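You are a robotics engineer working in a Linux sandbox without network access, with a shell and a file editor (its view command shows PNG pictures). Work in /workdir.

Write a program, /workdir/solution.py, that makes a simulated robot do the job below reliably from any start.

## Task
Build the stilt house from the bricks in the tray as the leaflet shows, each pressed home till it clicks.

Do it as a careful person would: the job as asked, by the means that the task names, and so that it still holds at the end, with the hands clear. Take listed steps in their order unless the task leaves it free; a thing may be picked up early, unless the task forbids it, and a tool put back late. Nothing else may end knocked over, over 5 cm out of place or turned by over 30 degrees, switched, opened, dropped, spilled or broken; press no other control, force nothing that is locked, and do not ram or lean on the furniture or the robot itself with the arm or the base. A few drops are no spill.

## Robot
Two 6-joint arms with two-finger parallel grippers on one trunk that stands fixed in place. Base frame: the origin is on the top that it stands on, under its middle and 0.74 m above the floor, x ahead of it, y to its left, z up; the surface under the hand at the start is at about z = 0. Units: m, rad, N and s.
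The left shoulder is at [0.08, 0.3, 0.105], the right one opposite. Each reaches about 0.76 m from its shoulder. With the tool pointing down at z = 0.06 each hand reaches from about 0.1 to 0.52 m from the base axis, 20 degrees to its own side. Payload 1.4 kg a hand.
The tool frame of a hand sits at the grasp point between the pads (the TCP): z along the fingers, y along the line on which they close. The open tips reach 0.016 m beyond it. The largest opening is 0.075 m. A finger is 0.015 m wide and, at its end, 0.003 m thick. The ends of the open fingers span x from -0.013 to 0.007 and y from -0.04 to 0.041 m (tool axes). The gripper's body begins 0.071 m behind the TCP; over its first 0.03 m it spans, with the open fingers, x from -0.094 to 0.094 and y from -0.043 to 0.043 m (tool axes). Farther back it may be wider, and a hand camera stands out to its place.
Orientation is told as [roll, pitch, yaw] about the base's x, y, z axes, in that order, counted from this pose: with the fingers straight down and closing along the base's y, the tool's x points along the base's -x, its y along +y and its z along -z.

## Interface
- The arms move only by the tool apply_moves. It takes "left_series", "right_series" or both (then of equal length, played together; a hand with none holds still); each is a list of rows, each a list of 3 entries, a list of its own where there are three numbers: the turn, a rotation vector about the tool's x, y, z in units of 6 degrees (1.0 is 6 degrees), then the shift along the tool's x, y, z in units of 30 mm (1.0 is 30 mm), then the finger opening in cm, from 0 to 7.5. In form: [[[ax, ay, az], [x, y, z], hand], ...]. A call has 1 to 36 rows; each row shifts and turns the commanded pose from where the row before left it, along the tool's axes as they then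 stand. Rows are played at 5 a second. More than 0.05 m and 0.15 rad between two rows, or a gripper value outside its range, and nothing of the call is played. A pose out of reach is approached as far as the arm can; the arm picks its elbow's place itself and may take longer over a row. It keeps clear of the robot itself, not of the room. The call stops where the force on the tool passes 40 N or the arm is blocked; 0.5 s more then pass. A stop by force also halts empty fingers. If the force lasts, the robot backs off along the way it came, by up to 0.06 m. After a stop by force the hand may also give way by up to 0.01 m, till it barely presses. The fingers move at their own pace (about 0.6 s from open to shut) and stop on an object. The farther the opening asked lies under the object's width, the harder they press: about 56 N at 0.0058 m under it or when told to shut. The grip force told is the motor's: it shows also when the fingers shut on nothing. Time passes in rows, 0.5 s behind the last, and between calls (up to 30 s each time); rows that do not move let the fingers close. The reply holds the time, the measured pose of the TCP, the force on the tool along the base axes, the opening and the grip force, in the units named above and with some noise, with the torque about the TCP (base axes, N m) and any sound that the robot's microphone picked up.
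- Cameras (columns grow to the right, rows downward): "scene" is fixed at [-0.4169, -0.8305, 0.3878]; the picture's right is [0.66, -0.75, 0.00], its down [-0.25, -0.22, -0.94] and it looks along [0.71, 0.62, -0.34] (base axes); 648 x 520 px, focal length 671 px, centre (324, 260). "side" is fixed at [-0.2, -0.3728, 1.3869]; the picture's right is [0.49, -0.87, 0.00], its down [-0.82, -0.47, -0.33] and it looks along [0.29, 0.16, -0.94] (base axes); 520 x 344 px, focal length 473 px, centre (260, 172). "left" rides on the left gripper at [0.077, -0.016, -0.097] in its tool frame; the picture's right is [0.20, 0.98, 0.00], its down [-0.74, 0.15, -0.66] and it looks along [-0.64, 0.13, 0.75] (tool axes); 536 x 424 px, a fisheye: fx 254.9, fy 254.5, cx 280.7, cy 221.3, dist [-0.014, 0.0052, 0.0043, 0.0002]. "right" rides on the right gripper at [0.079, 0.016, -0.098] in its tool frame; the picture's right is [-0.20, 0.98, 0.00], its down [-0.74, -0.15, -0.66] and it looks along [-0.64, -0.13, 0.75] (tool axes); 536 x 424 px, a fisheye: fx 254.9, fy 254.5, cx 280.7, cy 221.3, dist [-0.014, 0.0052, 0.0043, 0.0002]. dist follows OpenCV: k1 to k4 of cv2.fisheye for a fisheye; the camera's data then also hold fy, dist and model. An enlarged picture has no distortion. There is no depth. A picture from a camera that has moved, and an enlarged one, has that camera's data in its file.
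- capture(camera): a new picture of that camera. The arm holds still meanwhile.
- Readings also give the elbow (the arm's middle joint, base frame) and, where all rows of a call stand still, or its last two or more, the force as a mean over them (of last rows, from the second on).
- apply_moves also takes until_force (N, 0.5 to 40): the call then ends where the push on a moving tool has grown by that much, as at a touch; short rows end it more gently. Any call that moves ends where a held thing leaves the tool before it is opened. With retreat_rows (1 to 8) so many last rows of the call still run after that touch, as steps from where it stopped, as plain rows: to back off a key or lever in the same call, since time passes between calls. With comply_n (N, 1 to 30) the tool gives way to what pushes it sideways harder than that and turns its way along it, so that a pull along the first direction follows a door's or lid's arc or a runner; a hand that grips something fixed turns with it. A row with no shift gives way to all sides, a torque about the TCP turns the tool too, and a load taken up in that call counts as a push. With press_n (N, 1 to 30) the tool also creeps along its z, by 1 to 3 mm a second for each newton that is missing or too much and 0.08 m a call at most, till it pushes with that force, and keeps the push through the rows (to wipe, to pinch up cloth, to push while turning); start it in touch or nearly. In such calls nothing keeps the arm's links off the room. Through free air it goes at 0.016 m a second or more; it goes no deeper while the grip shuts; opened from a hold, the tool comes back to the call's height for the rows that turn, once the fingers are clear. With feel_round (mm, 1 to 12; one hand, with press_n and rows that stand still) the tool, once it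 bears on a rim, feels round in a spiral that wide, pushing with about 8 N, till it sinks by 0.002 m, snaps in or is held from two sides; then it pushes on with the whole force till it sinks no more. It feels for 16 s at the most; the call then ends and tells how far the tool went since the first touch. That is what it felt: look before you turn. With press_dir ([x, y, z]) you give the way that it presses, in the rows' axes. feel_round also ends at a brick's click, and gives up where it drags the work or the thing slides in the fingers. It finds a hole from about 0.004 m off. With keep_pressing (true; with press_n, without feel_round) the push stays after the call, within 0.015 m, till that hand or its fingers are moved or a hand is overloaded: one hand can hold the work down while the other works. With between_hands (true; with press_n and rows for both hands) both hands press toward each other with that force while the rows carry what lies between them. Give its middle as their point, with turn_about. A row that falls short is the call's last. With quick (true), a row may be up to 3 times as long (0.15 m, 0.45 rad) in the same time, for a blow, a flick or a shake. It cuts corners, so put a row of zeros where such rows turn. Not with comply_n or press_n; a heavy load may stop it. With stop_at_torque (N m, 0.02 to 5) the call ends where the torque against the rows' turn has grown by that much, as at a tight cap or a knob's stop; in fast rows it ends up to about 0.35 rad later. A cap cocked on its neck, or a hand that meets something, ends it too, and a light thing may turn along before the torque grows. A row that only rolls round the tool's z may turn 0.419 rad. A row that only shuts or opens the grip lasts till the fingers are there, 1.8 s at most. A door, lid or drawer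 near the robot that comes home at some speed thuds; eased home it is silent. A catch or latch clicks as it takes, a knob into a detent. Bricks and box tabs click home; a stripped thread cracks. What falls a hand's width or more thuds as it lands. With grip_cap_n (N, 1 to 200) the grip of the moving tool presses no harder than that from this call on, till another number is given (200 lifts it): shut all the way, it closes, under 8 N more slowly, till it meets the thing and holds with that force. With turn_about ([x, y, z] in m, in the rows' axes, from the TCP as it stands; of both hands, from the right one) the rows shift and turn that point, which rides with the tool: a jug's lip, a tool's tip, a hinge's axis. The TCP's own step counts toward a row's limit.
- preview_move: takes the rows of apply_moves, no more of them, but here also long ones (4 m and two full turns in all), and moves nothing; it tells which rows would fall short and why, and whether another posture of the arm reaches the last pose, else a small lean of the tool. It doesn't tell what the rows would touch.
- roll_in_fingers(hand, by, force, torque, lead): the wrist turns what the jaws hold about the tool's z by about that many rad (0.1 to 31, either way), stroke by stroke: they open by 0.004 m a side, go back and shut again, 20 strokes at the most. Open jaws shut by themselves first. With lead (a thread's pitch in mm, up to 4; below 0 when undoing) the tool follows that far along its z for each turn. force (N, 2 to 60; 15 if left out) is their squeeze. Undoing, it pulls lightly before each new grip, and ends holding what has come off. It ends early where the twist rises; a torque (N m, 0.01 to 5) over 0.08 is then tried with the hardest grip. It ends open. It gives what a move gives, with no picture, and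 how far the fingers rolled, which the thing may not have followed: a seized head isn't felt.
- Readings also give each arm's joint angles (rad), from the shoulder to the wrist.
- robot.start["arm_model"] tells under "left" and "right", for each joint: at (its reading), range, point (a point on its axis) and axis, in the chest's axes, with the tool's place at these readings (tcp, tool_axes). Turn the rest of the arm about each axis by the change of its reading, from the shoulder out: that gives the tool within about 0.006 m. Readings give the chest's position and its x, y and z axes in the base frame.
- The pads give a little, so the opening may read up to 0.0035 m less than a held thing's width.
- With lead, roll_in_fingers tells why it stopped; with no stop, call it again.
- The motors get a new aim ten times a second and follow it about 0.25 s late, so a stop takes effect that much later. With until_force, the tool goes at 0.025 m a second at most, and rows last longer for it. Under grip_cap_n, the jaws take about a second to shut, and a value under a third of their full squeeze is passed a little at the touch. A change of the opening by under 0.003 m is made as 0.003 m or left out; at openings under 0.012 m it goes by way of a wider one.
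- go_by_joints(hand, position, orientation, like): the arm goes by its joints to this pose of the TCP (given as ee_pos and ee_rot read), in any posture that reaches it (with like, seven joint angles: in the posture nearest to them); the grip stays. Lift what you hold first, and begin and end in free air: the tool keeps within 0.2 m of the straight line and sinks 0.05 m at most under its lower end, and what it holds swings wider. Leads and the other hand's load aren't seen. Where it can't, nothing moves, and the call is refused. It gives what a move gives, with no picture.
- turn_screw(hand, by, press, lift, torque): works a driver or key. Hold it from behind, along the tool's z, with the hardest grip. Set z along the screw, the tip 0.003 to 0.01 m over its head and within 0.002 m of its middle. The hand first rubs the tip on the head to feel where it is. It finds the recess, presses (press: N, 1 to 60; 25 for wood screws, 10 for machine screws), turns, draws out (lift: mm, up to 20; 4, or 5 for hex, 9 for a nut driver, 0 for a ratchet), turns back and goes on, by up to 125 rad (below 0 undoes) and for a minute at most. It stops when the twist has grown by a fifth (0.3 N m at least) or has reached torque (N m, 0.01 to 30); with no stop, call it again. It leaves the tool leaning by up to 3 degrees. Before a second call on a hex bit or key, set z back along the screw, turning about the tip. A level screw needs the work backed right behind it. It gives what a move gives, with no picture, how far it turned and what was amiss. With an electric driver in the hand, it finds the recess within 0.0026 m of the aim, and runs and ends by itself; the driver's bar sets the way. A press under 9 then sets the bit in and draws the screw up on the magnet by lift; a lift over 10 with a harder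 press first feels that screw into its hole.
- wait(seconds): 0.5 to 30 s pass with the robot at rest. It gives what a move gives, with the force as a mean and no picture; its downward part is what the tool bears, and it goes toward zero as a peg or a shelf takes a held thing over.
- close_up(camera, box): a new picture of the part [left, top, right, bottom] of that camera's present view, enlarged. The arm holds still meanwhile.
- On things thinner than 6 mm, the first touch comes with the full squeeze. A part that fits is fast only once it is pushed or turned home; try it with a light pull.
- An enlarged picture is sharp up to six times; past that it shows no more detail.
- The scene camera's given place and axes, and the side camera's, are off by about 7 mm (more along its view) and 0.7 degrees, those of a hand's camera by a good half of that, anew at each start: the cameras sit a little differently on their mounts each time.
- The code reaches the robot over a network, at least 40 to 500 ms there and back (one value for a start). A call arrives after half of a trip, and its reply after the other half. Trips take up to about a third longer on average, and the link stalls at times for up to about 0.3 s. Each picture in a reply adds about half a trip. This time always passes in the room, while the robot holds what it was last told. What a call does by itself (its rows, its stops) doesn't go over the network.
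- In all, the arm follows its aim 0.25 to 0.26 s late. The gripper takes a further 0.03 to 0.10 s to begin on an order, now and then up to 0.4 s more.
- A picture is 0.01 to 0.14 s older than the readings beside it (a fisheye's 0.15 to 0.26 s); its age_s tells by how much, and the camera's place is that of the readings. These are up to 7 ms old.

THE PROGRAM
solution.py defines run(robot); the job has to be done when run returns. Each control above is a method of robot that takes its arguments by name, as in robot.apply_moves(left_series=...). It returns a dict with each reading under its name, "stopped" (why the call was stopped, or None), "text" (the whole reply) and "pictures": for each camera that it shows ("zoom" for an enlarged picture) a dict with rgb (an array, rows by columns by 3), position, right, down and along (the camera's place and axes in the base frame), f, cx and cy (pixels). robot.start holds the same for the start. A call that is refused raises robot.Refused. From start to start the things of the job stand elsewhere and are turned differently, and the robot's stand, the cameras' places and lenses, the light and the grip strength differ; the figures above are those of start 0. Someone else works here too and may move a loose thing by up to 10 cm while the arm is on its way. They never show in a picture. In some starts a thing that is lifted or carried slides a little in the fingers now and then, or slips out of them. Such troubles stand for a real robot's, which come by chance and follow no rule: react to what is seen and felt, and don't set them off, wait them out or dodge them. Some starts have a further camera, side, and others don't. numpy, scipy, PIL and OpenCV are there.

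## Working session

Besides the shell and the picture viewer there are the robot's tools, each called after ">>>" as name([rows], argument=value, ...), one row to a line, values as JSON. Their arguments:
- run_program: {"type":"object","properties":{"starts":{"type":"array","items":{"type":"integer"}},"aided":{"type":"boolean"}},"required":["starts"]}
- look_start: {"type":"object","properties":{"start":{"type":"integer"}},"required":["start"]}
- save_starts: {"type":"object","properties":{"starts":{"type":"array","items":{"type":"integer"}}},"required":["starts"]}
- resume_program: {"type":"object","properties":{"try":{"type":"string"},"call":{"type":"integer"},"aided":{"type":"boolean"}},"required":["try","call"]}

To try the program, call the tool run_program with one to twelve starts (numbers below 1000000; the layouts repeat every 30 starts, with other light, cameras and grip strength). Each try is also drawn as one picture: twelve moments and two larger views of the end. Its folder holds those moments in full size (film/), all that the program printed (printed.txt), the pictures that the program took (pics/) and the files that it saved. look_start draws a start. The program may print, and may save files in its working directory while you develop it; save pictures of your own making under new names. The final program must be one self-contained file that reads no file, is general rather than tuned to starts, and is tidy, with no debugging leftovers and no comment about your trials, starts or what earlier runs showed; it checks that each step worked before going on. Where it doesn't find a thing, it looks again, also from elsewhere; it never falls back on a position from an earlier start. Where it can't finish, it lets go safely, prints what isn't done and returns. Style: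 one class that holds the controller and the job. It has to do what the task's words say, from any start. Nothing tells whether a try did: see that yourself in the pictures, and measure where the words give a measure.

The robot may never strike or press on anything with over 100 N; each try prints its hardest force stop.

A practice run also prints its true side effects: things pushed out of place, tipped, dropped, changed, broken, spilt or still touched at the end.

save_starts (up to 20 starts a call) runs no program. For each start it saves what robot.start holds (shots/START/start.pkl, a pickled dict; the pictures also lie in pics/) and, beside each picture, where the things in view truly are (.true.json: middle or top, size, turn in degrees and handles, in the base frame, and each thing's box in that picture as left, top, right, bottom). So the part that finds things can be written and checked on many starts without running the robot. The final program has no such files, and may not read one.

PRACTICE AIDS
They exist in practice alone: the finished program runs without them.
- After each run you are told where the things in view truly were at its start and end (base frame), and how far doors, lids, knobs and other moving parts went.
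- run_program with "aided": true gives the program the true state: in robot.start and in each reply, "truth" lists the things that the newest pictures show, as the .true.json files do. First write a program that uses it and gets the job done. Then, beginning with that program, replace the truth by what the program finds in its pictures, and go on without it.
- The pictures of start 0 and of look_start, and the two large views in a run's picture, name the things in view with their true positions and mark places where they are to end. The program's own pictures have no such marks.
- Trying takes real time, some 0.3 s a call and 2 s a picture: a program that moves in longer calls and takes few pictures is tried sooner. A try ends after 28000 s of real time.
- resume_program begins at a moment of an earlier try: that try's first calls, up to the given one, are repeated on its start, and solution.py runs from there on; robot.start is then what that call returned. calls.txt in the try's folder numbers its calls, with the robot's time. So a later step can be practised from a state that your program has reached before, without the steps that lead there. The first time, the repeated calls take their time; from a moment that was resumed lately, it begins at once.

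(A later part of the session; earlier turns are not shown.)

```bash
cd /workdir && cat arm.py body.py
```

```text
from geo import *

# ---------------------------------------------------------------- arms

JOINT_RANGE = np.array([(-2.583, -1.536, 0.035, -1.536, 0.035, -2.059), (3.019, 2.059, 3.054, 1.536, 3.107, 2.059)])
SHOULDER, UPPER_ARM, FOREARM = np.array([0.02, 0, 0.105]), 0.264, np.array([-0.06, 0, 0.245])
WRIST, HAND = 0.074, np.array([0.044, 0, 0.1663])
# Guesses and spreads of an arm's errors: six joint offsets, the give of four joints under the
# arm's weight, the camera's turn and shift on its mount, and the turn and shift of the arm's foot.
ERROR_GUESS = np.r_[np.zeros(6), 0.001, 0.002, 0.022, 0.02, np.zeros(6), 0, -0.012, np.zeros(4)]
ERROR_SPREAD = np.r_[0.02, 0.02, 0.02, 0.05, 0.04, 0.07, 0.001, 0.002, 0.005, 0.01, [0.005] * 3, [0.0005] * 3,
                     0.01, 0.01, 0.001, 0.01, 0.01, 0.003]


def foot(side):
    return np.array([0.06, -0.3 * side, 0])


def links(side, q):
    """Where the shoulder, the elbow and the wrist's two joints are, and the tool's pose."""
    turn, pitch = rz(side * q[0]), np.cumsum(q[1:4])
    chain = [SHOULDER, ry(pitch[0])[:, 2] * UPPER_ARM, ry(pitch[1]) @ FOREARM, ry(pitch[2])[:, 2] * WRIST]
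    joints = np.cumsum(chain, 0) @ turn.T + foot(side)
    R = turn @ ry(pitch[2] - np.pi) @ rx(side * (np.pi / 2 - q[4])) @ rz(-side * q[5]) @ DOWN
    return joints, pose(R, joints[3] + R @ HAND)


def forward(side, q):
    return links(side, q)[1]


def backward(side, T):
    """The joint angles for a tool pose, whatever their range, or None if it is too far."""
    wrist = T[:3, 3] - T[:3, :3] @ HAND - foot(side)
    turn = np.arctan2(wrist[1], wrist[0])
    M = rz(-turn) @ T[:3, :3] @ DOWN
    pitch, lean, roll = np.arctan2(M[0, 2], M[2, 2]), np.arcsin(-M[1, 2]), np.arctan2(M[1, 0], M[1, 1])
    out, up = np.hypot(*wrist[:2]) - SHOULDER[0] + WRIST * np.sin(pitch), wrist[2] - SHOULDER[2] + WRIST * np.cos(pitch)
    fore = np.hypot(FOREARM[0], FOREARM[2])
    bend = (out ** 2 + up ** 2 - UPPER_ARM ** 2 - fore ** 2) / (2 * UPPER_ARM * fore)
    if abs(bend) > 1:
        return None
    shoulder = np.arctan2(out, up) - np.arctan2(fore * np.sqrt(1 - bend ** 2), UPPER_ARM + fore * bend)
    elbow = np.arccos(bend) - np.arctan2(FOREARM[0], FOREARM[2])
    return np.array([side * turn, shoulder, elbow, pitch + np.pi - shoulder - elbow, np.pi / 2 - side * lean, -side * roll])


def joint_room(q):
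    """How far the joints are from their ends and the elbow from being straight."""
    return -1.0 if q is None else min((q - JOINT_RANGE[0]).min(), (JOINT_RANGE[1] - q).min(), q[2] - 0.45)


def true_joints(side, q, errors):
    """The links' angles for the angles that the motors read."""
    joints, tool = links(side, q)
    hand = apply(tool, (-0.04, 0, -0.11))
    out, across = rz(side * q[0])[:, 0], rz(side * q[0])[:, 1]
    reach = np.r_[joints @ out, hand @ out]
    load = (np.array([(-2.7, 1, 0.5, 0.4, 0.8), (0, -1.7, 0.5, 0.4, 0.8), (0, 0, -1.2, 0.4, 0.8)]) @ reach,
            side * 0.8 * (hand - joints[3]) @ across)
    return q + errors[:6] + np.r_[0, 9.8 * np.hstack(load) * errors[6:10], 0]


def stand(side, errors):
    return shift(*foot(side)) @ nudge(errors[16:22]) @ shift(*-foot(side))


def true_tool(side, q, errors):
    return stand(side, errors) @ forward(side, true_joints(side, q, errors))


def joints_for(arm, T):
    """What the motors have to read for the tool to be truly at T, or None."""
    wanted = backward(arm.side, inverse(arm.stand) @ T)
    if wanted is None:
        return None
    q = wanted - arm.errors[:6]
    for _ in range(2):
        q = q + wanted - true_joints(arm.side, q, arm.errors)
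    return q


def read_tool(reply, name):
    roll, pitch, yaw = reply[name + "_ee_rot"]
    return pose(rz(yaw) @ ry(pitch) @ rx(roll) @ DOWN, reply[name + "_ee_pos"])


def read_camera(picture):
    u, _, vt = np.linalg.svd(np.array([picture["right"], picture["down"], picture["along"]]).T)
    return pose(u @ vt, picture["position"])
from arm import *



class Trouble(Exception):
    """A step did not go as it should."""


def line(side, a, b):
    """Joint angles along the straight way of the tool from one posture to another."""
    A, B = forward(side, a), forward(side, b)
    step = gap(A, B)
    way = [backward(side, A @ nudge(step * t)) for t in np.linspace(0, 1, 3 + int(norm(step[3:]) / 0.006))]
    return sweep(a, b) if any(q is None for q in way) else np.array(way)


def sweep(a, b):
    return np.linspace(a, b, 3 + int(np.abs(b - a).max() / 0.03))


def timed(side, way, pace):
    """A way's postures row by row, with a soft start and end."""
    poses = [forward(side, q) for q in way]
    steps = np.array([gap(a, b) for a, b in zip(poses, poses[1:])])
    run = np.r_[0, np.cumsum(np.maximum(norm(steps[:, :3]) / 0.125, norm(steps[:, 3:]) / 0.04) / pace + 1e-9)]
    for count in range(1, 999):
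        i = np.arange(count) + 0.5
        done = np.cumsum(np.minimum(1, np.minimum(i / 1.5, i[::-1] / 2.5)))
        if done[-1] >= run[-1]:
            return np.array([np.interp(done * run[-1] / done[-1], run, angles) for angles in way.T]).T


def model_edges(pieces):
    return np.vstack([moved_edges(place, shape.edges) for shape, place in pieces])


def placed(pieces, T):
    return [(shape, T @ place) for shape, place in pieces]


class Controller:
    def __init__(self, robot):
        self.robot = robot
        self.arms = self.right, self.left = [self.make_arm(*a) for a in (("right", 1), ("left", -1))]

    def make_arm(self, name, side):
        start = self.robot.start
        tool, lens = read_tool(start, name), start["pictures"][name]
        mount, q = inverse(tool) @ read_camera(lens), backward(side, tool)
        return NS(name=name, side=side, q=q, command=None, lean=np.zeros(6), opening=0.075, width=0.075, held=None,
                  lag=1e-3 * np.array([(-5, -14, -17, -7, -9, -10), (5, 14, 10, 8, 9, 10)]), lens=lens,
                  points=hand_points(side), told_mount=mount, mount=mount, errors=ERROR_GUESS, stand=stand(side, ERROR_GUESS), sightings=[])

    # ------------------------------------------------------------ moving

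    def call(self, control, **arguments):
        reply = getattr(self.robot, control)(**arguments)
        for arm in self.arms:
            if arm.name + "_ee_pos" in reply:
                q = backward(arm.side, read_tool(reply, arm.name))
                arm.q = np.delete(reply[arm.name + "_joint angles"], 2) if joint_room(q) < 0 else q
                arm.width = reply[arm.name + "_width"]
        self.reply = reply
        return reply

    def resync(self, arm):
        """Put the commanded pose, which a stop leaves unknown, where the hand is."""
        tool = forward(arm.side, arm.q)
        R = tool[:3, :3] @ DOWN
        angles = [np.arctan2(R[2, 1], R[2, 2]), -np.arcsin(R[2, 0]), heading(R)]
        arm.command, arm.lean = arm.q, np.zeros(6)
        self.call("go_by_joints", hand=arm.name, position=tool[:3, 3].tolist(), orientation=[float(a) for a in angles])

    def play(self, arm, commands, **options):
        """Command these postures, one a row; tells whether all were played."""
        rows, last = [], forward(arm.side, arm.command)
        for q in commands:
            goal = forward(arm.side, q)
            whole = gap(last, goal)
            count = int(max(norm(whole[:3]) / 0.148, norm(whole[3:]) / 0.049)) + 1
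            poses = [last @ nudge(whole * i / count) for i in range(count + 1)]
            for step in map(gap, poses, poses[1:]):
                rows.append([(step[:3] / np.radians(6)).tolist(), (step[3:] / 0.03).tolist(), float(100 * arm.opening)])
            last = goal
        for i in range(0, len(rows), 36):
            reply = self.call("apply_moves", **{arm.name + "_series": rows[i:i + 36]}, **options)
            if reply["stopped"] or any("out of reach" in key for key in reply):
                arm.command = None
                return False
        arm.command = None if "press_n" in options else commands[-1]
        return True

    def follow(self, arm, ways, pace=1.0, hold=0, **options):
        """Go along ways of postures, leading each joint by what its friction holds it back."""
        if arm.command is None:
            self.resync(arm)
        commands, last = [], ways[0][0]
        for way in ways:
            for q in timed(arm.side, way, pace):
                arm.lean = np.where(np.abs(q - last) > 3e-4, np.where(q > last, arm.lag[1], arm.lag[0]), arm.lean)
                commands.append(np.clip(q + arm.lean, JOINT_RANGE[0] + 0.01, JOINT_RANGE[1] - 0.01))
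                last = q
        return self.play(arm, commands + commands[-1:] * hold, **options)

    def settle(self, arm, goal, within=0.0005):
        """Bring the joints to a posture in spite of their friction, and learn that friction."""
        if arm.command is None:
            self.resync(arm)
        for _ in range(6):
            miss = gap(forward(arm.side, arm.q), forward(arm.side, goal))
            if norm(miss[3:]) < within and norm(miss[:3]) < 8 * within:
                return True
            way = (goal > arm.q).astype(int)
            moved = np.abs(goal - arm.q) > (0.0005, 0.0005, 0.0005, 0.001, 0.001, 0.002)
            lag, now = arm.lag[way, range(6)], arm.command - arm.q
            lag = np.where(way, np.maximum(lag, now), np.minimum(lag, now))
            command = np.where(moved, goal + lag, arm.command)
            if not self.play(arm, [(arm.command + command) / 2, command]):
                return False
            arm.lag[way[moved], moved] = np.clip(command - arm.q, -0.03, 0.03)[moved]
            arm.lean = command - goal
        return False

    def grip(self, arm, opening, **options):
        if arm.command is None:
            self.resync(arm)
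        arm.opening = float(np.clip(opening, 0, 0.075))
        self.play(arm, [arm.command] * 2, **options)

    def tool(self, arm):
        return true_tool(arm.side, arm.q, arm.errors)

    # ------------------------------------------------------------ seeing

    def look(self, arm, centre, radius):
        """An enlarged picture of a ball in the room, or None if that is out of view."""
        aim = apply(inverse(self.tool(arm) @ arm.mount), centre)
        middle, half = project(arm.lens, aim), max(45, 1.05 * arm.lens["f"] * np.arctan(radius / norm(aim)))
        size = arm.lens["rgb"].shape[1::-1]
        if (middle < 10).any() or (middle + 10 > size).any():
            return None
        box = np.clip([middle - half, middle + half], 0, size).ravel()
        picture = self.robot.close_up(camera=arm.name, box=box.tolist())["pictures"]["zoom"]
        return self.view_of(arm, picture)

    def view_of(self, arm, picture):
        q = backward(arm.side, read_camera(picture) @ inverse(arm.told_mount))
        tool = true_tool(arm.side, q, arm.errors)
        return NS(picture=picture, q=q, tool=tool, camera=tool @ arm.mount @ nudge(arm.errors[10:16]),
                  hand=[(solid, tool) for solid in finger_solids(arm.width)])

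    def fit(self, view, pieces, guess, spread, reach, turns=(0,), others=(), centre=None, radius=None):
        """Find a model of (shape, pose) pieces within reach of a guessed pose, turned by one of turns."""
        edges = model_edges(pieces)
        if centre is None:
            middle = (edges[:, :3].min(0) + edges[:, :3].max(0)) / 2
            centre, radius = apply(guess, middle), norm(edges[:, :3] - middle).max() + 0.003
        ray = view.camera[:3, 3] - centre
        sharp = view.picture["f"] / norm(ray)

        def seen(patch, T):
            return seen_edges(patch, edges, T, view.hand + list(others) + placed(pieces, T))

        patch = make_patch(view, centre, radius + reach, min(2000, 180 / (radius + reach), 1.5 * sharp))
        depths = np.arange(-2, 3) * 0.03 if spread[5] > 0.01 else [0]
        found = []
        for turn in turns:
            T = guess @ pose(rz(turn))
            e = seen(patch, T)
            found += [(*slide(patch, e, shift(*ray * depth) @ T, reach), e) for depth in depths if len(e) > 20]
        fits = []
        for _, T, e in sorted(found, key=lambda a: -a[0])[:3]:
            prior = guess @ pose(rz(heading(inverse(guess) @ T))) if len(turns) > 5 else guess
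            fits.append((refine([(patch, e)], T, prior, spread), prior))
        if not fits:
            return NS(T=guess, score=0, count=0)
        best, prior = max(fits, key=lambda f: f[0].score)
        patch = make_patch(view, apply(best.T @ inverse(guess), centre), radius, min(3500, 300 / radius, 1.5 * sharp))
        e = seen(patch, best.T)
        if len(e) < 20:
            return NS(T=guess, score=0, count=0)
        best = refine([(patch, e)], best.T, prior, spread)
        best.patch, best.edges = patch, e
        return best

    def find_mount(self, arm):
        """Find where the camera truly sits from how it sees the fingers."""
        sights = []
        for opening in (0.04, 0.075):
            self.grip(arm, opening)
            self.play(arm, [arm.command])
            view = self.look(arm, apply(self.tool(arm), (0, 0, -0.005)), 0.06)
            patch = make_patch(NS(picture=view.picture, camera=arm.told_mount), (0, 0, 0), 0.06, 3000)
            sights.append((patch, seen_edges(patch, finger_edges(arm.width), EYE, [])))
        ray = arm.told_mount[:3, 3] / norm(arm.told_mount[:3, 3])
        starts = sorted((slide(*sight, shift(*ray * depth), 0.014) for sight in sights
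                         for depth in np.linspace(-0.012, 0.012, 13)), key=lambda a: -a[0])
        fit = max((refine(sights, T, EYE, [0.007] * 3 + [0.005] * 3) for _, T in starts[:5]), key=lambda f: f.score)
        arm.mount = inverse(fit.T) @ arm.told_mount
        return fit.score

    def calibrate(self, arm, base, loose):
        """Fit the arm's errors, and the base plate's pose, to all sightings of that plate."""
        def plate(x):
            return base @ pose(rz(x[22]), (x[23], x[24], 0))

        def misses(x):
            mount, out = arm.mount @ nudge(x[10:16]), []
            for q, X in arm.sightings:
                miss = gap(plate(x), true_tool(arm.side, q, x) @ mount @ X)
                miss = miss / np.repeat((0.012, 0.003), 3) / norm(X[:3, 3])
                out.append(miss / (1 + (miss / 3) ** 2) ** 0.35)
            return np.r_[np.ravel(out), (x[:22] - ERROR_GUESS) / ERROR_SPREAD, x[22:] / (5 * loose, loose, loose)]

        x = least_squares(misses, np.r_[arm.errors, 0, 0, 0], x_scale=0.01, ftol=1e-4).x
        arm.errors, arm.stand = x[:22], stand(arm.side, x)
        return plate(x)
```

```bash
cd /workdir && cat see.py plan.py
```

```text
from body import *

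KINDS = list(SHAPES)
# The house as the leaflet shows it, step by step: kind, the middle's column and row on the base
# (columns from the left, rows from the back), the height in plates and the quarter turns.
STEPS = [("brown", 1.5, 0.5, 0, 0), ("brown", 5.5, 0.5, 0, 0), ("brown", 1.5, 4.5, 0, 0), ("brown", 5.5, 4.5, 0, 0),
         ("beige", 2, 2.5, 3, 1), ("beige", 5, 2.5, 3, 1),
         ("white", 3.5, 0, 4, 0), ("white", 3.5, 3, 4, 0),
         ("yellow", 1, 1.5, 4, 1), ("yellow", 6, 1.5, 4, 1),
         ("red", 2, 1.5, 10, 2), ("red", 5, 1.5, 10, 0),
         ("black", 3.5, 1.5, 13, 1), ("grey", 3.5, 6.5, 0, 3), ("blue", 6.5, 6.5, 0, 0)]
HOUSE = [(kind, pose(rz(turns * np.pi / 2), ((column - 3.5) * PITCH, (3.5 - row) * PITCH, (1 + level) * PLATE)))
         for kind, column, row, level, turns in STEPS]


class Seer(Controller):
    def __init__(self, robot):
        super().__init__(robot)
        self.base = self.tray = None
        self.built = [(SHAPES["green"], EYE)]
        self.parts = []

    def snapshot(self, arm):
        return self.view_of(arm, self.robot.capture(camera=arm.name)["pictures"][arm.name])

    def floor(self, point):
        """The height of the tray or the table at a point."""
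        return TRAY if (np.abs(apply(inverse(self.tray), point)[:2]) < TRAY_HALF).all() else 0.0

    def house(self):
        return placed(self.built, self.base)

    def loose(self, but=None):
        return [(part.shape, part.T) for part in self.parts if part is not but]

    def missing(self, kind):
        wanted = [k for k, _ in HOUSE[len(self.built) - 1:]].count(kind)
        return wanted - [part.kind for part in self.parts].count(kind)

    def scan(self, arm, farthest=0.42):
        """Look round from here: forget the loose parts that have gone and find those that are not known."""
        view = self.snapshot(arm)
        free = usable(view, self.house() + [(LEAFLET, self.tray)])
        names = colour_names(view, free)

        def share(part):
            """How much of a part is in view, and how much of that has its colour."""
            away = norm(part.T[:3, 3] - view.camera[:3, 3])
            nearer = [(shape, T) for shape, T in self.loose(part) if norm(T[:3, 3] - view.camera[:3, 3]) < away]
            area = cover(view, [(part.shape, part.T)]) > 0
            seen = names[area & (free > cover(view, nearer))] == KINDS.index(part.kind)
            return len(seen) / (area.sum() + 1) * (away < farthest), seen.sum() / (len(seen) + 1)

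        self.parts = [p for p, (seen, same) in zip(self.parts, list(map(share, self.parts))) if seen < 0.6 or same > 0.2]
        for kind in ("red", "blue", "yellow", "brown", "black", "grey", "beige", "white"):
            shape, mask = SHAPES[kind], (names == KINDS.index(kind)) & (free > 0)
            for _ in range(8):
                known = cv2.dilate(cover(view, self.loose()), np.ones((7, 7), np.uint8))
                outlines = blobs(mask & (known == 0), 120)
                if not outlines:
                    break
                blob = cv2.fillPoly(0 * free, outlines[:1], 1) > 0
                centre = on_level(view, np.argwhere(blob).mean(0)[::-1], TRAY + 0.6 * shape.height)[0]
                size = blob.sum() / (cover(view, [(shape, shift(*centre[:2]))]).sum() + 1)
                spread = norm(on_level(view, outlines[0], centre[2]) - centre).max() - norm(shape.half)
                part = None
                if 0.3 < size < 4 and spread < 0.07 and norm(centre - view.camera[:3, 3]) < farthest:
                    part = self.identify(arm, view, kind, centre, 0.012 + np.clip(max(spread, 0.03 - 0.04 * size), 0, 0.03))
                if DEBUG: print('   ',kind,(centre*1e3).round(),'size %.2f spread %.3f'%(size,spread),part and ('%.2f'%part.score,part.T[2,2].round(1),np.round(share(part),2)))
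                if part and part.score > 0.25 and share(part)[0] > 0.6 and share(part)[1] > 0.4:
                    self.parts = [p for p in self.parts if norm(p.T[:3, 3] - part.T[:3, 3]) > 0.014] + [part]
                else:
                    mask &= ~blob

    def identify(self, arm, view, kind, centre, reach):
        """The likeliest pose of a part of this kind near a point."""
        shape, fits = SHAPES[kind], []
        view = self.look(arm, centre, norm(shape.half) + reach + 0.015) or view
        for rest in shape.rests:
            turns = np.arange(0, 2 * np.pi / (1 if fits else shape.turns), np.radians(9))
            fits.append((self.fit(view, [(shape, rest)], shift(*centre[:2], self.floor(centre)), LYING, reach, turns,
                                  self.house() + self.loose()), rest))
            if fits[0][0].score > 0.4 or self.missing(kind) <= 0:
                break
        fit, rest = max(fits, key=lambda f: f[0].score)
        return NS(kind=kind, shape=shape, T=fit.T @ rest, score=fit.score)

LYING = (0.004, 0.004, 0.1, 0.03, 0.03, 0.002)
DEBUG = False
from see import *

TABLE = box((-1, 2), (-2, 2), (-0.1, 0))
TRAY_FLOOR = box(*np.outer(TRAY_HALF, (-1, 1)), (0, TRAY))
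CARRY = 0.058
SNUG = 0.001


def hand_pose(point, low, turn, lean):
    """The tool's pose with its pads over a point and its tips at a height, leaning toward its camera."""
    R = rz(turn) @ ry(-lean) @ DOWN
    tip = np.r_[point[:2] + 0.005 * R[:2, 2], low + 0.0065 * abs(np.sin(lean))]
    return pose(R, tip - TIP * R[:, 2])


def building_grips(kind):
    """The ways to hold a part while it is pressed home: the tool's pose in its frame, the width and a cost."""
    shape, grips = SHAPES[kind], []

    def add(across, x, low, cost, lean=0, width=None):
        for turn in (0, np.pi):
            T = hand_pose(np.array([x, 0]), low, turn + np.pi / 2 * (across == "x"), np.radians(lean))
            grips.append(NS(T=T, width=width or 2 * shape.half[int(across == "y")], cost=cost, on_studs=bool(width)))

    if kind in ("brown", "blue"):
        for across in "xy":
            add(across, 0, 0.008, 0)
            add(across, 0, 0.0065, 0.3, 27)
    elif kind == "grey":
        add("y", -0.003, 0.006, 0)
        add("y", 0.002, 0.006, 0.3, 27)
    elif kind == "red":
        add("y", 0.003, 0.003, 0)
    elif shape.window:
        for x in (0, 0.004, -0.004):
            add("y", x, shape.height - 0.01, 50 * abs(x))
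        add("x", 0, shape.height - 0.012, 0.6)
    else:
        add("y", 0, 0.0015, 0)
        add("y", 0, PLATE + 0.0012, 1.5, width=2 * (shape.studs[-1, 1] + STUD_RADIUS))
    return grips


def carrying_grips(part):
    """The ways to take up a part as it lies, in the same form."""
    shape, grips = part.shape, []
    centre, corners = apply(part.T, shape.centre), apply(part.T, shape.corners)
    floor, top = corners[:, 2].min(), corners[:, 2].max() - STUD_HEIGHT * (part.T[2, 2] > 0.9)
    low = floor + max(0.0015, (top - floor - 0.011) * (0.3 if shape.slope else 1))
    for axis in (0, 1):
        if abs(part.T[2, axis]) > 0.2 or shape.half[axis] > 0.033:
            continue
        turn = np.arctan2(part.T[1, axis], part.T[0, axis]) - np.pi / 2
        way = rz(turn)[:, 0]
        room = np.ptp(corners @ way) / 2 - 0.011
        for along in (a for a in (0, 0.005, -0.005, 0.018, -0.018, 0.034, -0.034) if abs(a) <= max(room, 0)):
            for lean in (0, 15, -15, 30, -25, 44):
                for flip in (0, np.pi):
                    T = hand_pose(centre + along * way, 0.0015 + floor if shape.slope and axis == 0 else low, turn + flip, np.radians(lean))
                    cost = 25 * abs(along) + abs(lean) / 40 + 0.3 * (shape.half[axis] > 0.03) + 0.5 * (shape.slope and axis == 0)
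                    grips.append(NS(T=inverse(part.T) @ T, width=2 * shape.half[axis], cost=cost, on_studs=False))
    return sorted(grips, key=lambda grip: grip.cost)


def alike(shape, T):
    """The poses of a shape that can't be told from T."""
    return [T @ pose(rz(2 * np.pi * k / shape.turns)) for k in range(shape.turns)]


class Planner(Seer):
    # ------------------------------------------------------------ planning

    def fixtures(self):
        return ROBOT + [(TABLE, EYE)] + [(shape, self.tray) for shape in RIMS + [TRAY_FLOOR, LEAFLET] if self.tray is not None]

    def balls(self, arm, q, opening, held=None):
        """Balls that stand for the hand, what it holds and the forearm at a posture of the motors."""
        joints, tool = links(arm.side, q + arm.offsets)
        points = arm.points[:, :4] + np.outer(arm.points[:, 4], (0, opening / 2, 0, 0))
        return np.c_[apply(arm.stand @ tool, points[:, :3]), points[:, 3]]

    def posture(self, arm, T, room=0.06):
        """The posture for a tool pose if the arm has room to spare there."""
        if joint_room(backward(arm.side, T)) > room - 0.2:
            q = joints_for(arm, T)
            if joint_room(q) > room:
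                return q

    def hand_at(self, arm, T, opening):
        points = arm.points[:, :4] + np.outer(arm.points[:, 4], (0, opening / 2, 0, 0))
        return np.c_[apply(T, points[:, :3]), points[:, 3]]

    def hover(self, T, arm, level=CARRY, lowest=None):
        """A tool pose raised till the fingertips or the lowest point given are at carrying height."""
        lowest = apply(T, (0, 0, TIP))[2] if lowest is None else lowest
        return shift(z=max(0.02, level - lowest)) @ T

    def reach(self, arm, T, width, solids, rise, gaps=(0.007, 0.005, 0.0035, 0.0025)):
        """How the hand can be at T round a thing of this width, coming from above: the opening and a cost, or None."""
        q = self.posture(arm, T)
        if q is None or self.posture(arm, shift(z=rise) @ T, 0.03) is None:
            return None
        if clearance(self.hand_at(arm, T, width), solids, 0.004) < 0.001:
            return None
        gaps = np.minimum(gaps, (0.075 - width) / 2)
        rooms = [clearance(self.hand_at(arm, T, width + 2 * g)[arm.points[:, 2] < TIP + 1], solids, 0.006) for g in gaps]
        walls = [s for s in solids if s[0] is not TABLE and s[0] is not TRAY_FLOOR]
        rooms = [min(g, clearance(self.hand_at(arm, T, width + 2 * g), walls, 0.006)) for g in gaps]
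        best = int(np.argmax(rooms))
        if rooms[best] < SNUG:
            return None
        return NS(opening=width + 2 * gaps[best], cost=0.003 / rooms[best] + 0.08 / joint_room(q) + 0.15 * abs(q[5]))

    def ways_in(self, arm, kind, place, built, base, others):
        """The grips with which an arm can set a part into its place, each with the part's pose there."""
        ways = []
        for grip in building_grips(kind):
            for T in alike(SHAPES[kind], place):
                tool = base @ T @ grip.T
                how = self.reach(arm, tool, grip.width, self.fixtures() + placed(built, base) + others, 0.025,
                                 (0.0017,) if grip.on_studs else (0.005, 0.0035, 0.002))
                if how:
                    hand = [(solid, tool) for solid in ()]
                    eye = inverse(tool @ arm.mount)
                    points = apply(eye @ base @ T, SHAPES[kind].corners)
                    blind = np.any([hidden(shape, eye @ P, points) for shape, P in placed(built, base)], 0).mean()
                    ways.append(NS(arm=arm, grip=grip, place=T, opening=how.opening, cost=grip.cost + how.cost + 4 * blind))
        return sorted(ways, key=lambda way: way.cost)

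    def choose_front(self):
        """Turn the plan on the square base so that every step is within easy reach."""
        def cost(base):
            built, total = self.built[:1], 0
            for kind, place in HOUSE:
                ways = self.ways_in(self.right, kind, place, built, base, [])
                total, built = total + (ways[0].cost if ways else 30), built + [(SHAPES[kind], place)]
            return total

        self.base = min(alike(SHAPES["green"], self.base), key=cost)

    def way_to_take(self, arm, part, grip, T=None):
        T = (part.T if T is None else T) @ grip.T
        gaps = (0.004, 0.003) if grip.on_studs else (0.007, 0.005, 0.0035, 0.0025)
        return self.reach(arm, T, grip.width, self.fixtures() + self.house() + self.loose(part), self.hover(T, arm)[2, 3] - T[2, 3], gaps)

    def plan_direct(self, parts, ways):
        """The best part to take and set in at once: the part, the way in and the opening for taking it."""
        plans = []
        for part in parts:
            for way in ways if part.T[2, 2] > 0.9 else ():
                how = self.way_to_take(way.arm, part, way.grip)
                if how:
                    plans.append(NS(part=part, arm=way.arm, grip=way.grip, way=way, opening=how.opening, cost=way.cost + how.cost))
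        return min(plans, key=lambda plan: plan.cost, default=None)

    def free_spots(self, part):
        """Level poses in and before the tray where a part has room, the roomiest and nearest first."""
        solids = ROBOT + [(shape, self.tray) for shape in RIMS + [LEAFLET]] + self.house() + self.loose(part)
        points = apply(self.tray, np.array([(x, y, 0) for x in np.arange(-0.25, 0.12, 0.02) for y in np.arange(-0.35, 0.36, 0.02)]))
        spots = []
        for point in points:
            point[2] = self.floor(point)
            room = clearance(np.array([np.r_[point[:2], point[2] + 0.002, 0]]), solids, 0.09)
            room = min(room, clearance(np.array([np.r_[point[:2], TRAY + 0.002, 0.025]]), self.house(), 0.09))
            if room > part.shape.half.min() + 0.008 and point[0] > 0.11:
                spots.append((norm(point - part.T[:3, 3]) * 2 - 20 * min(room - norm(part.shape.half), 0.02) + 0.3 * (point[2] == 0), point))
        return [point for _, point in sorted(spots, key=lambda spot: spot[0])], solids

    def plan_move(self, part, ways):
        """How to set a part down elsewhere, so that one of these ways in can take it from there."""
        takes = []
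        for arm in self.arms:
            found = ((grip, self.way_to_take(arm, part, grip)) for grip in carrying_grips(part))
            takes += [(arm, grip, how) for grip, how in islice(((g, h) for g, h in found if h), 8)]
        takes.sort(key=lambda take: take[1].cost + take[2].cost + 0.5 * (take[0] is self.left))
        spots, solids = self.free_spots(part) if takes else ([], [])
        outline, plans = outline_points(part.shape), []
        for point in spots:
            for turn in np.arange(0, 2 * np.pi, np.pi / 6):
                T = pose(rz(turn), point)
                usable_takes = [t for t in takes if joint_room(backward(t[0].side, T @ t[1].T)) > 0.05]
                if not usable_takes or ways and not any(joint_room(backward(w.arm.side, T @ w.grip.T)) > 0.1 for w in ways):
                    continue
                if clearance(np.c_[apply(T, outline[:, :3]), outline[:, 3]], solids) < 0.009:
                    continue
                after = [w.cost + h.cost for w in ways[:4] for h in [self.way_to_take(w.arm, part, w.grip, T)] if h] if ways else [0]
                for arm, grip, how in usable_takes if after else ():
                    there = self.way_to_take(arm, part, grip, T)
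                    if there:
                        cost = grip.cost + how.cost + there.cost + min(after) + 0.5 * (arm is self.left)
                        plans.append(NS(part=part, arm=arm, grip=grip, opening=how.opening, spot=T, release=there.opening, cost=cost))
                        break
            if len(plans) > 15:
                break
        return min(plans, key=lambda plan: plan.cost, default=None)
```

```bash
cd /workdir && sed -n 225,262p geo.py; cat dev.py exp2.py exp4.py t18.py lay.py
```

```text
        xs = np.linspace(back, front, int((front - back) / (0.003 + 0.15 * (TIP - z))) + 2)
        points += [(x, finger * y, z, 0.04 * max(0, -z), finger) for x in xs for y in (0, thick) for finger in (1, -1)]
    points += [(x, y, -0.062, 0.01, 0) for x in np.linspace(-0.088, 0, 6) for y in np.linspace(-0.04, 0.04, 6)]
    points += [(x, y, -0.08, 0.016, 0) for x in (-0.08, -0.044, -0.008) for y in (-0.03, 0, 0.03)]
    points += [(0.081, 0.016 * side, -0.101, 0.023, 0), (0.05, 0.012 * side, -0.11, 0.012, 0), (0.025, 0.008 * side, -0.118, 0.012, 0)]
    return np.array(points + [(-0.044, 0, z, 0.045, 0) for z in (-0.115, -0.145, -0.175)])


def outline_points(shape):
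    """Points with no radius on a shape's edges."""
    return np.pad(np.vstack([shape.corners, shape.edges[~shape.edges[:, 6:].any(1), :3][::4]]), ((0, 0), (0, 1)))


def clearance(balls, solids, enough=0.02):
    """How far balls (x, y, z, radius) stay from (shape, pose) solids, up to what is enough."""
    radii = balls[:, 3:]
    low, high, least = (balls[:, :3] - radii).min(0), (balls[:, :3] + radii).max(0), enough
    for shape, T in solids:
        corners = apply(T, shape.corners)
        start, end = corners.min(0) - least, corners.max(0) + least
        if least < -0.001 or (start > high).any() or (end < low).any():
            continue
        near = balls[((balls[:, :3] + radii > start) & (balls[:, :3] - radii < end)).all(1)]
        if len(near):
            local = (near[:, :3] - T[:3, 3]) @ T[:3, :3]
            away = (local @ shape.planes[:, :3].T + shape.planes[:, 3]).max(1)
            if len(shape.studs):
                first, last = shape.studs[0], shape.studs[-1]
                stud = np.clip(first + np.round((local[:, :2] - first) / PITCH) * PITCH, first, last)
                above = np.abs(local[:, 2] - shape.height) - STUD_HEIGHT
                away = np.minimum(away, np.maximum(norm(local[:, :2] - stud) - STUD_RADIUS, above))
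            least = min(least, (away - near[:, 3]).min())
    return least


def hidden(shape, T, points):
    """Which points a shape at T hides from an eye at the origin."""
    back = inverse(T)
"""development-only helpers: logging, recording, overlays"""
import time,pickle,os,traceback
from dbg import *
np.set_printoptions(precision=2,suppress=True,linewidth=220)
LOG=open('log.txt','w')
def log(*a): print(*a,file=LOG,flush=True)
class Rec:
    def __init__(s,robot):
        s._r=robot; s.start=robot.start; s.Refused=robot.Refused; s.n=0; s.f=open('rec.pkl','wb'); s.truth={}; s.clock=0
        pickle.dump(robot.start,s.f)
    def __getattr__(s,name):
        def f(**k):
            s.n+=1
            try: r=getattr(s._r,name)(**k)
            except s.Refused as e:
                log('REFUSED',name,e); pickle.dump((name,k,str(e)),s.f); raise
            c=dict(r)
            if 'pictures' in r: c['pictures']={a:dict(p,rgb=cv2.imencode('.png',p['rgb'])[1]) for a,p in r['pictures'].items()}
            pickle.dump((name,k,c),s.f); s.f.flush(); s.last=r; s.clock=r.get('clock',s.clock)
            return r
        return f
def overlay(name,*fits):
    ims=[cv2.resize(dots(show(f.patch,2),f.patch,f.edges,f.T,merits=f.merits),(500,500),interpolation=cv2.INTER_AREA) for f in fits if f.count]
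    if ims: cv2.imwrite(name+'.jpg',np.hstack(ims))
import sys; sys.path.insert(0,'/workdir')
from body import *; from dev import *
def down(p,yaw=0,pitch=0): return pose(rz(yaw)@ry(pitch)@DOWN,p)
def run(robot):
    try: go(Rec(robot))
    except Exception: log(traceback.format_exc())
def go(robot):
    c=Controller(robot); a=c.right; truth=robot.start['truth']; G=[(SHAPES['green'],EYE)]
    base=truth_pose([t for t in truth if 'green' in t['name']][0])
    b0=base
    def to(T,straight=False,**k):
        q=joints_for(a,T); assert joint_room(q)>0.02
        c.follow(a,[line(1,a.q,q) if straight else sweep(a.q,q)],**k); return q
    def fine(T,pace=.4):
        q0=a.q; q=to(T,True,pace=pace,hold=1); log('   fine',robot.n,gap(T,c.tool(a))*1e3,'dq',(q-q0)*1e3,'err',(a.q-q)*1e3)
    to(down([.2,-.5,.14],-1)); log('mount',c.find_mount(a),gap(a.told_mount,a.mount)*1e3)
    for yaw,d,z in((0,.03,.13),(.8,.02,.1),(1.6,.0,.13),(.3,.0,.07),(-.8,.0,.12),(-.3,.06,.1)):
        T=down(base[:3,3]+rz(yaw)@[-d,0,z]+[-.03,0,0],yaw)
        if joint_room(joints_for(a,T))<.05: continue
        to(T,hold=1); v=c.look(a,base[:3,3],.11); first=not a.sightings
        tb=[truth_pose(t) for t in robot.last['truth'] if 'green' in t['name']]
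        if tb and norm(tb[0][:3,3]-b0[:3,3])>.005:
            log('MOVED'); base=b0=tb[0]; a.sightings=[]; first=True; v=c.look(a,base[:3,3],.11)
        f=c.fit(v,G,base,[.06 if first else .02]*3+[.03]*3,.03 if first else .012,np.radians([-6,-4,-2,0,2,4,6] if first else [0])[::1])
        log('cal %.2f'%f.score,gap(base,f.T)*1e3)
        if f.score>.45: a.sightings.append((v.q,inverse(v.camera)@f.T)); base=c.calibrate(a,base,.02)
    log('errors',a.errors*1e3,base[:3,3])
    k=0; house=list(G); rng=np.random.default_rng(int(abs(base[0,3])*1e5))
    spots={'brown':[(-.048,.048,0),(0,.048,0),(.048,.048,0)],'blue':[],'beige':[(0,-.04,0)],'red':[],'white':[(0,.008,0)],'black':[],'grey':[],'yellow':[]}
    if robot.start['truth'][0]['yaw']>100: spots={'brown':[(-.048,.048,0),(0,.048,0)],'grey':[(.048,.048,0)],'red':[(-.04,-.032,0)],'black':[(.032,-.032,1)]}
    for t in truth:
        kind=t['name'].split()[0]
        if not spots.get(kind): continue
        P=truth_pose(t); S=SHAPES[kind]
        others=[np.array(u['centre']) for u in truth if u is not t]
        best=None
        for i in range(4):
            if i%2 and kind not in('brown','blue'): continue
            g=down([-.006*S.slope,0,max(.0015,S.height-.011-.002*S.slope)+TIP],i*np.pi/2); q=joints_for(a,P@g); room=min(joint_room(q),joint_room(joints_for(a,shift(z=.1)@P@g)))
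            if room<.05: continue
            sp=spots[kind][0]
            Ls=[pose(rz((sp[2]+j*4/S.turns)*np.pi/2),(*sp[:2],PLATE)) for j in range(S.turns)]
            if S.slope: Ls.append(Ls[0]@pose(rz(np.pi)))
            L=max(Ls,key=lambda L:(lambda q:-9 if joint_room(q)<.1 else -abs(q[5]-.3))(joints_for(a,base@L@g)))
            if joint_room(joints_for(a,base@L@g))<.1: continue
            free=min(norm((apply(P@g,p)-o)[:2]) for o in others for p in([0,.03,0],[0,-.03,0],[-.03,.03,0],[-.03,-.03,0]))
            s=min(free,.05)*30-abs(q[5])*.2
            if best is None or s>best[0]: best=(s,g,L)
        if best is None or t['centre'][0]>.39 or t['centre'][1]>-.1: continue
        spots[kind].pop(0); _,g,L=best; wide=2*S.half[1]; c.grip(a,wide+.014)
        to(shift(z=.1)@P@g); to(shift(z=.04)@P@g,True,hold=1)
        f=c.fit(c.look(a,apply(P,[0,0,.01]),.075),[(S,EYE)],P,[.004,.004,.05,.01,.01,.003],.018,np.radians([-3,0,3])); overlay(f'pick{k}',f)
        log(kind,'pick %.2f'%f.score,gap(P,f.T)*1e3); P=f.T
        if f.score<.33: to(shift(z=.1)@P@g,True); continue
        fine(shift(z=.015)@P@g); fine(P@g,.2); H=inverse(c.tool(a))@P
        c.grip(a,0); log('  width',a.width,c.reply['right_grasp_force'])
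        to(shift(z=.1)@P@g,True,hold=1)
        def inhand(H,v,spread):
            T=v.tool@H; f=c.fit(v,[(S,EYE)],T,spread,.005); return f,inverse(v.tool)@f.T
        v=c.look(a,apply(c.tool(a)@H,[0,0,.01]),.06); f,H2=inhand(H,v,[.02,.02,.03,.002,.002,.001]); overlay(f'hand{k}',f)
        log('  inhand %.2f'%f.score,gap(H,H2)*1e3,'H',H2[:3,3]*1e3); H=H0=H2
        to(shift(z=.08)@base@L@inverse(H)); to(shift(z=.025)@base@L@inverse(H),True,hold=1)
        def measure(tag,wide=False):
            nonlocal base,H
            v=c.look(a,apply(base@L,[0,0,.01]),.08)
            fh,H=inhand(H0,v,[.02,.02,.02,.001,.001,.001])
            fb=c.fit(v,house,base,[.01,.01,.02,.003,.003,.002],.006,others=[(S,fh.T)],centre=apply(base@L,[0,0,0]),radius=.075); base=fb.T
            overlay(f'{tag}{k}_{robot.n}',fh,fb); rel=gap(base@L,fh.T)
            log('  ',tag,robot.n,'%.2f %.2f'%(fh.score,fb.score),'rel',rel*1e3,'H',gap(H0,H)*1e3,'base',base[:3,3]*1e3); return rel
        measure('hover')
        off=rng.choice([0,0,.001,.002]); an=rng.uniform(0,6.3); D=L@shift(off*np.cos(an),off*np.sin(an),0)
        fine(base@D@shift(z=.015)@inverse(H),.2); measure('near')
        fine(base@D@shift(z=.006)@inverse(H),.1); measure('touch')
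        for opt in(dict(press_n=8),dict(press_n=15),dict(press_n=30),dict(press_n=30,feel_round=4),dict(press_n=30,feel_round=4)):
            if a.command is None: c.resync(a)
            d=(inverse(c.tool(a))@base)[:3,2]; t0=c.tool(a); c0=robot.clock
            if 'feel_round' not in opt: opt['keep_pressing']=True
            c.play(a,[a.command]*12,press_dir=(-d).tolist(),**opt)
            r=c.reply; log('  PRESS',opt,'%.1fs'%(robot.clock-c0),'moved',gap(t0,c.tool(a))*1e3,{x:r[x] for x in r if not x.startswith(('left','chest','text','truth','pict','right_ee','right_j','right_el','right jo','clock','right_ft','right_gr','right_st'))})
            clicked='click' in r['text'].lower()
            measure('pressed'); a.command=a.q if opt.get('keep_pressing') and opt['press_n']<30 else None
            if clicked: break
        a.command=None; c.resync(a); c.play(a,[a.command]); measure('relaxed')
        c.grip(a,wide+.008); to(shift(z=.04)@c.tool(a),True,pace=.5,hold=1); house.append((S,L))
        v=c.look(a,apply(base@L,[0,0,.01]),.075); fb=c.fit(v,house,base,[.01,.01,.02,.003,.003,.002],.005,centre=apply(base@L,[0,0,0]),radius=.07); base=fb.T
        f=c.fit(v,[(S,EYE)],base@L,[.03,.03,.03,.003,.003,.003],.005); log('  after %.2f'%f.score,gap(base@L,f.T)*1e3); overlay(f'after{k}',f,fb)
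        to(shift(z=.06)@c.tool(a),True); k+=1
import sys; sys.path.insert(0,'/workdir')
from body import *; from dev import *
def run(robot):
    try: go(Rec(robot))
    except Exception: log(traceback.format_exc())
def polar(a,az,r,z,pitch=0,yaw=0):
    az=a.side*np.radians(az)
    return pose(rz(az+a.side*np.radians(yaw))@ry(-np.radians(pitch))@DOWN,foot(a.side)+rz(az)@[r,0,z])
def go(robot):
    c=Controller(robot); a=c.right; rng=np.random.default_rng(1); out=[]
    W=np.array([.022,0,0,0,.04,.045])
    for pi,p in enumerate([(-10,.24,.09,0,0),(10,.32,.09,0,80),(0,.3,.11,0,-20)]):
        T0=polar(a,*p); c.follow(a,[sweep(a.q,backward(1,shift(z=.02)@T0))])
        for vi,(rise,fr) in enumerate([(.012,[.45,.75,.92,1]),(.025,[.3,.6,.82,.95,1]),(.02,[.12,.25,.37,.5,.62,.74,.84,.92,.97,1]),(.02,[.35,.6,.75,.85,.91,.95,.975,.99,1]),(.02,[.33,.67,1])]):
            for k in range(5):
                T=shift(*rng.normal(0,.001,3))@T0; q=backward(1,T); top=backward(1,shift(z=rise)@T)
                w=W*(1 if pi!=1 else -1); via=top+w
                c.follow(a,[sweep(a.q,via)],pace=.6)
                lean=np.where(q>via,a.lag[1],a.lag[0]); cmds=[via+.7*lean]
                for f in fr: cmds.append(backward(1,shift(z=rise*(1-f))@T)+w*(1-min(1,f*1.15))+lean)
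                c.play(a,cmds+cmds[-1:]); a.lean=lean
                out.append((pi,vi,q,via,a.q.copy(),lean)); log(pi,vi,(a.q-q)*1e3,gap(T,forward(1,a.q))*1e3,(q-via)*1e3)
    pickle.dump(out,open('out.pkl','wb'))
from plan import *; from lay import layout; from dbg import truth_pose
import pickle,time,sys
np.set_printoptions(precision=2,suppress=True,linewidth=200)
def world(n,C=Planner):
    c=C(NS(start=pickle.load(open(f'shots/{n}/start.pkl','rb')))); L=layout(n)
    for t in L:
        k=t['name'].split()[0]
        if k=='green': c.base=truth_pose(t)
        else:
            S=SHAPES[k]; T=truth_pose(t)
            if t['tilt']>5: T=pose(rz(np.radians(t['yaw'])),(*t['centre'][:2],0))@S.rests[2]
            c.parts.append(NS(kind=k,shape=S,T=T,score=1))
    # tray from the parts that stand in it
    P=np.vstack([apply(T,s.corners) for s,T in c.loose()+c.house() if T[2,3]>.002 and T[2,2]>.9]); Q=np.vstack([apply(T,s.corners) for s,T in c.loose() if T[2,3]<.002]+[np.array([[9,9,9.]])])
    a=np.radians(45 if n==24 else 0); R=rz(a); l=P@R; q=Q@R; best=None
    for x in np.arange(l[:,0].max()-TRAY_HALF[0]+.003,l[:,0].min()+TRAY_HALF[0],.002):
        for y in np.arange(l[:,1].max()-TRAY_HALF[1]+.003,l[:,1].min()+TRAY_HALF[1],.002):
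            m=min((TRAY_HALF-np.abs(l[:,:2]-(x,y))).min(),(np.abs(q[:,:2]-(x,y))-TRAY_HALF).max(1).min())
            if best is None or m>best[0]: best=(m,x,y)
    c.tray=pose(R)@shift(*best[1:]); c.margin=best[0]; return c
if __name__=='__main__':
  for n in map(int,sys.argv[1:]):
    c=world(n); t=time.process_time(); c.choose_front(); out=[]
    for kind,place in HOUSE:
        for _ in range(3):
            ways=c.ways_in(c.right,kind,place,c.built,c.base,c.loose()); parts=[p for p in c.parts if p.kind==kind]
            if not ways: out.append('NOWAY'); ways=c.ways_in(c.right,kind,place,c.built,c.base,[])
            d=c.plan_direct(parts,ways)
            if d: out.append('%s %.1f'%(kind[:3],d.cost)); c.parts=[p for p in c.parts if p is not d.part]; break
            m=min(filter(None,(c.plan_move(p,ways) for p in parts if p.T[2,2]>.9)),key=lambda m:m.cost,default=None)
            if not m: out.append(kind.upper()+'!'); break
            out.append(m.arm.name[0].upper()+'>'); m.part.T=m.spot
        c.built.append((SHAPES[kind],place))
    print(n,'%.0fs m%.0f f%.0f'%(time.process_time()-t,c.margin*1e3,np.degrees(heading(c.base))),' '.join(out),flush=True)
import json,glob,pickle
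from body import *
def layout(n):
    seen={}
    for f in glob.glob(f'/workdir/shots/{n}/pics/*true.json'):
        for t in json.load(open(f))['things']: seen[(t['name'],tuple(t['centre']))]=t
    return list(seen.values())
COL=dict(green=(40,140,40),brown=(30,60,110),beige=(130,190,215),white=(250,250,250),yellow=(0,220,250),red=(30,30,220),black=(10,10,10),grey=(130,130,130),blue=(200,80,20))
def draw(things,S=330):
    im=np.full((int(.85*S),int(1.25*S),3),200,np.uint8); px=lambda p:(int((.45-p[1])*S),int((.8-p[0])*S))
    for s in(1,-1):
        cv2.circle(im,px(foot(s)),int(.45*S),(0,0,0),1); cv2.circle(im,px(foot(s)),int(.04*S),(0,0,0),-1)
    for t in things:
        k=t['name'].split()[0]
        if k not in COL: continue
        c=np.array([(a*t['size'][0]/2,b*t['size'][1]/2,0) for a,b in((1,1),(1,-1),(-1,-1),(-1,1))])@rz(np.radians(t['yaw'])).T+t['centre']
        P=np.array([px(p) for p in c]); cv2.fillPoly(im,[P],COL[k])
        if t['foot_top_z'][0]<.002: cv2.polylines(im,[P],True,(255,0,255),1)
    return im
if __name__=='__main__':
    ims=[]
    for n in range(30):
        L=layout(n); im=draw(L,255); cv2.putText(im,f'{n} ({len(L)})',(3,14),0,.5,(0,0,0)); ims.append(im)
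    cv2.imwrite('v/a.png',np.vstack([np.hstack(ims[i:i+5]) for i in range(0,30,5)]))
```

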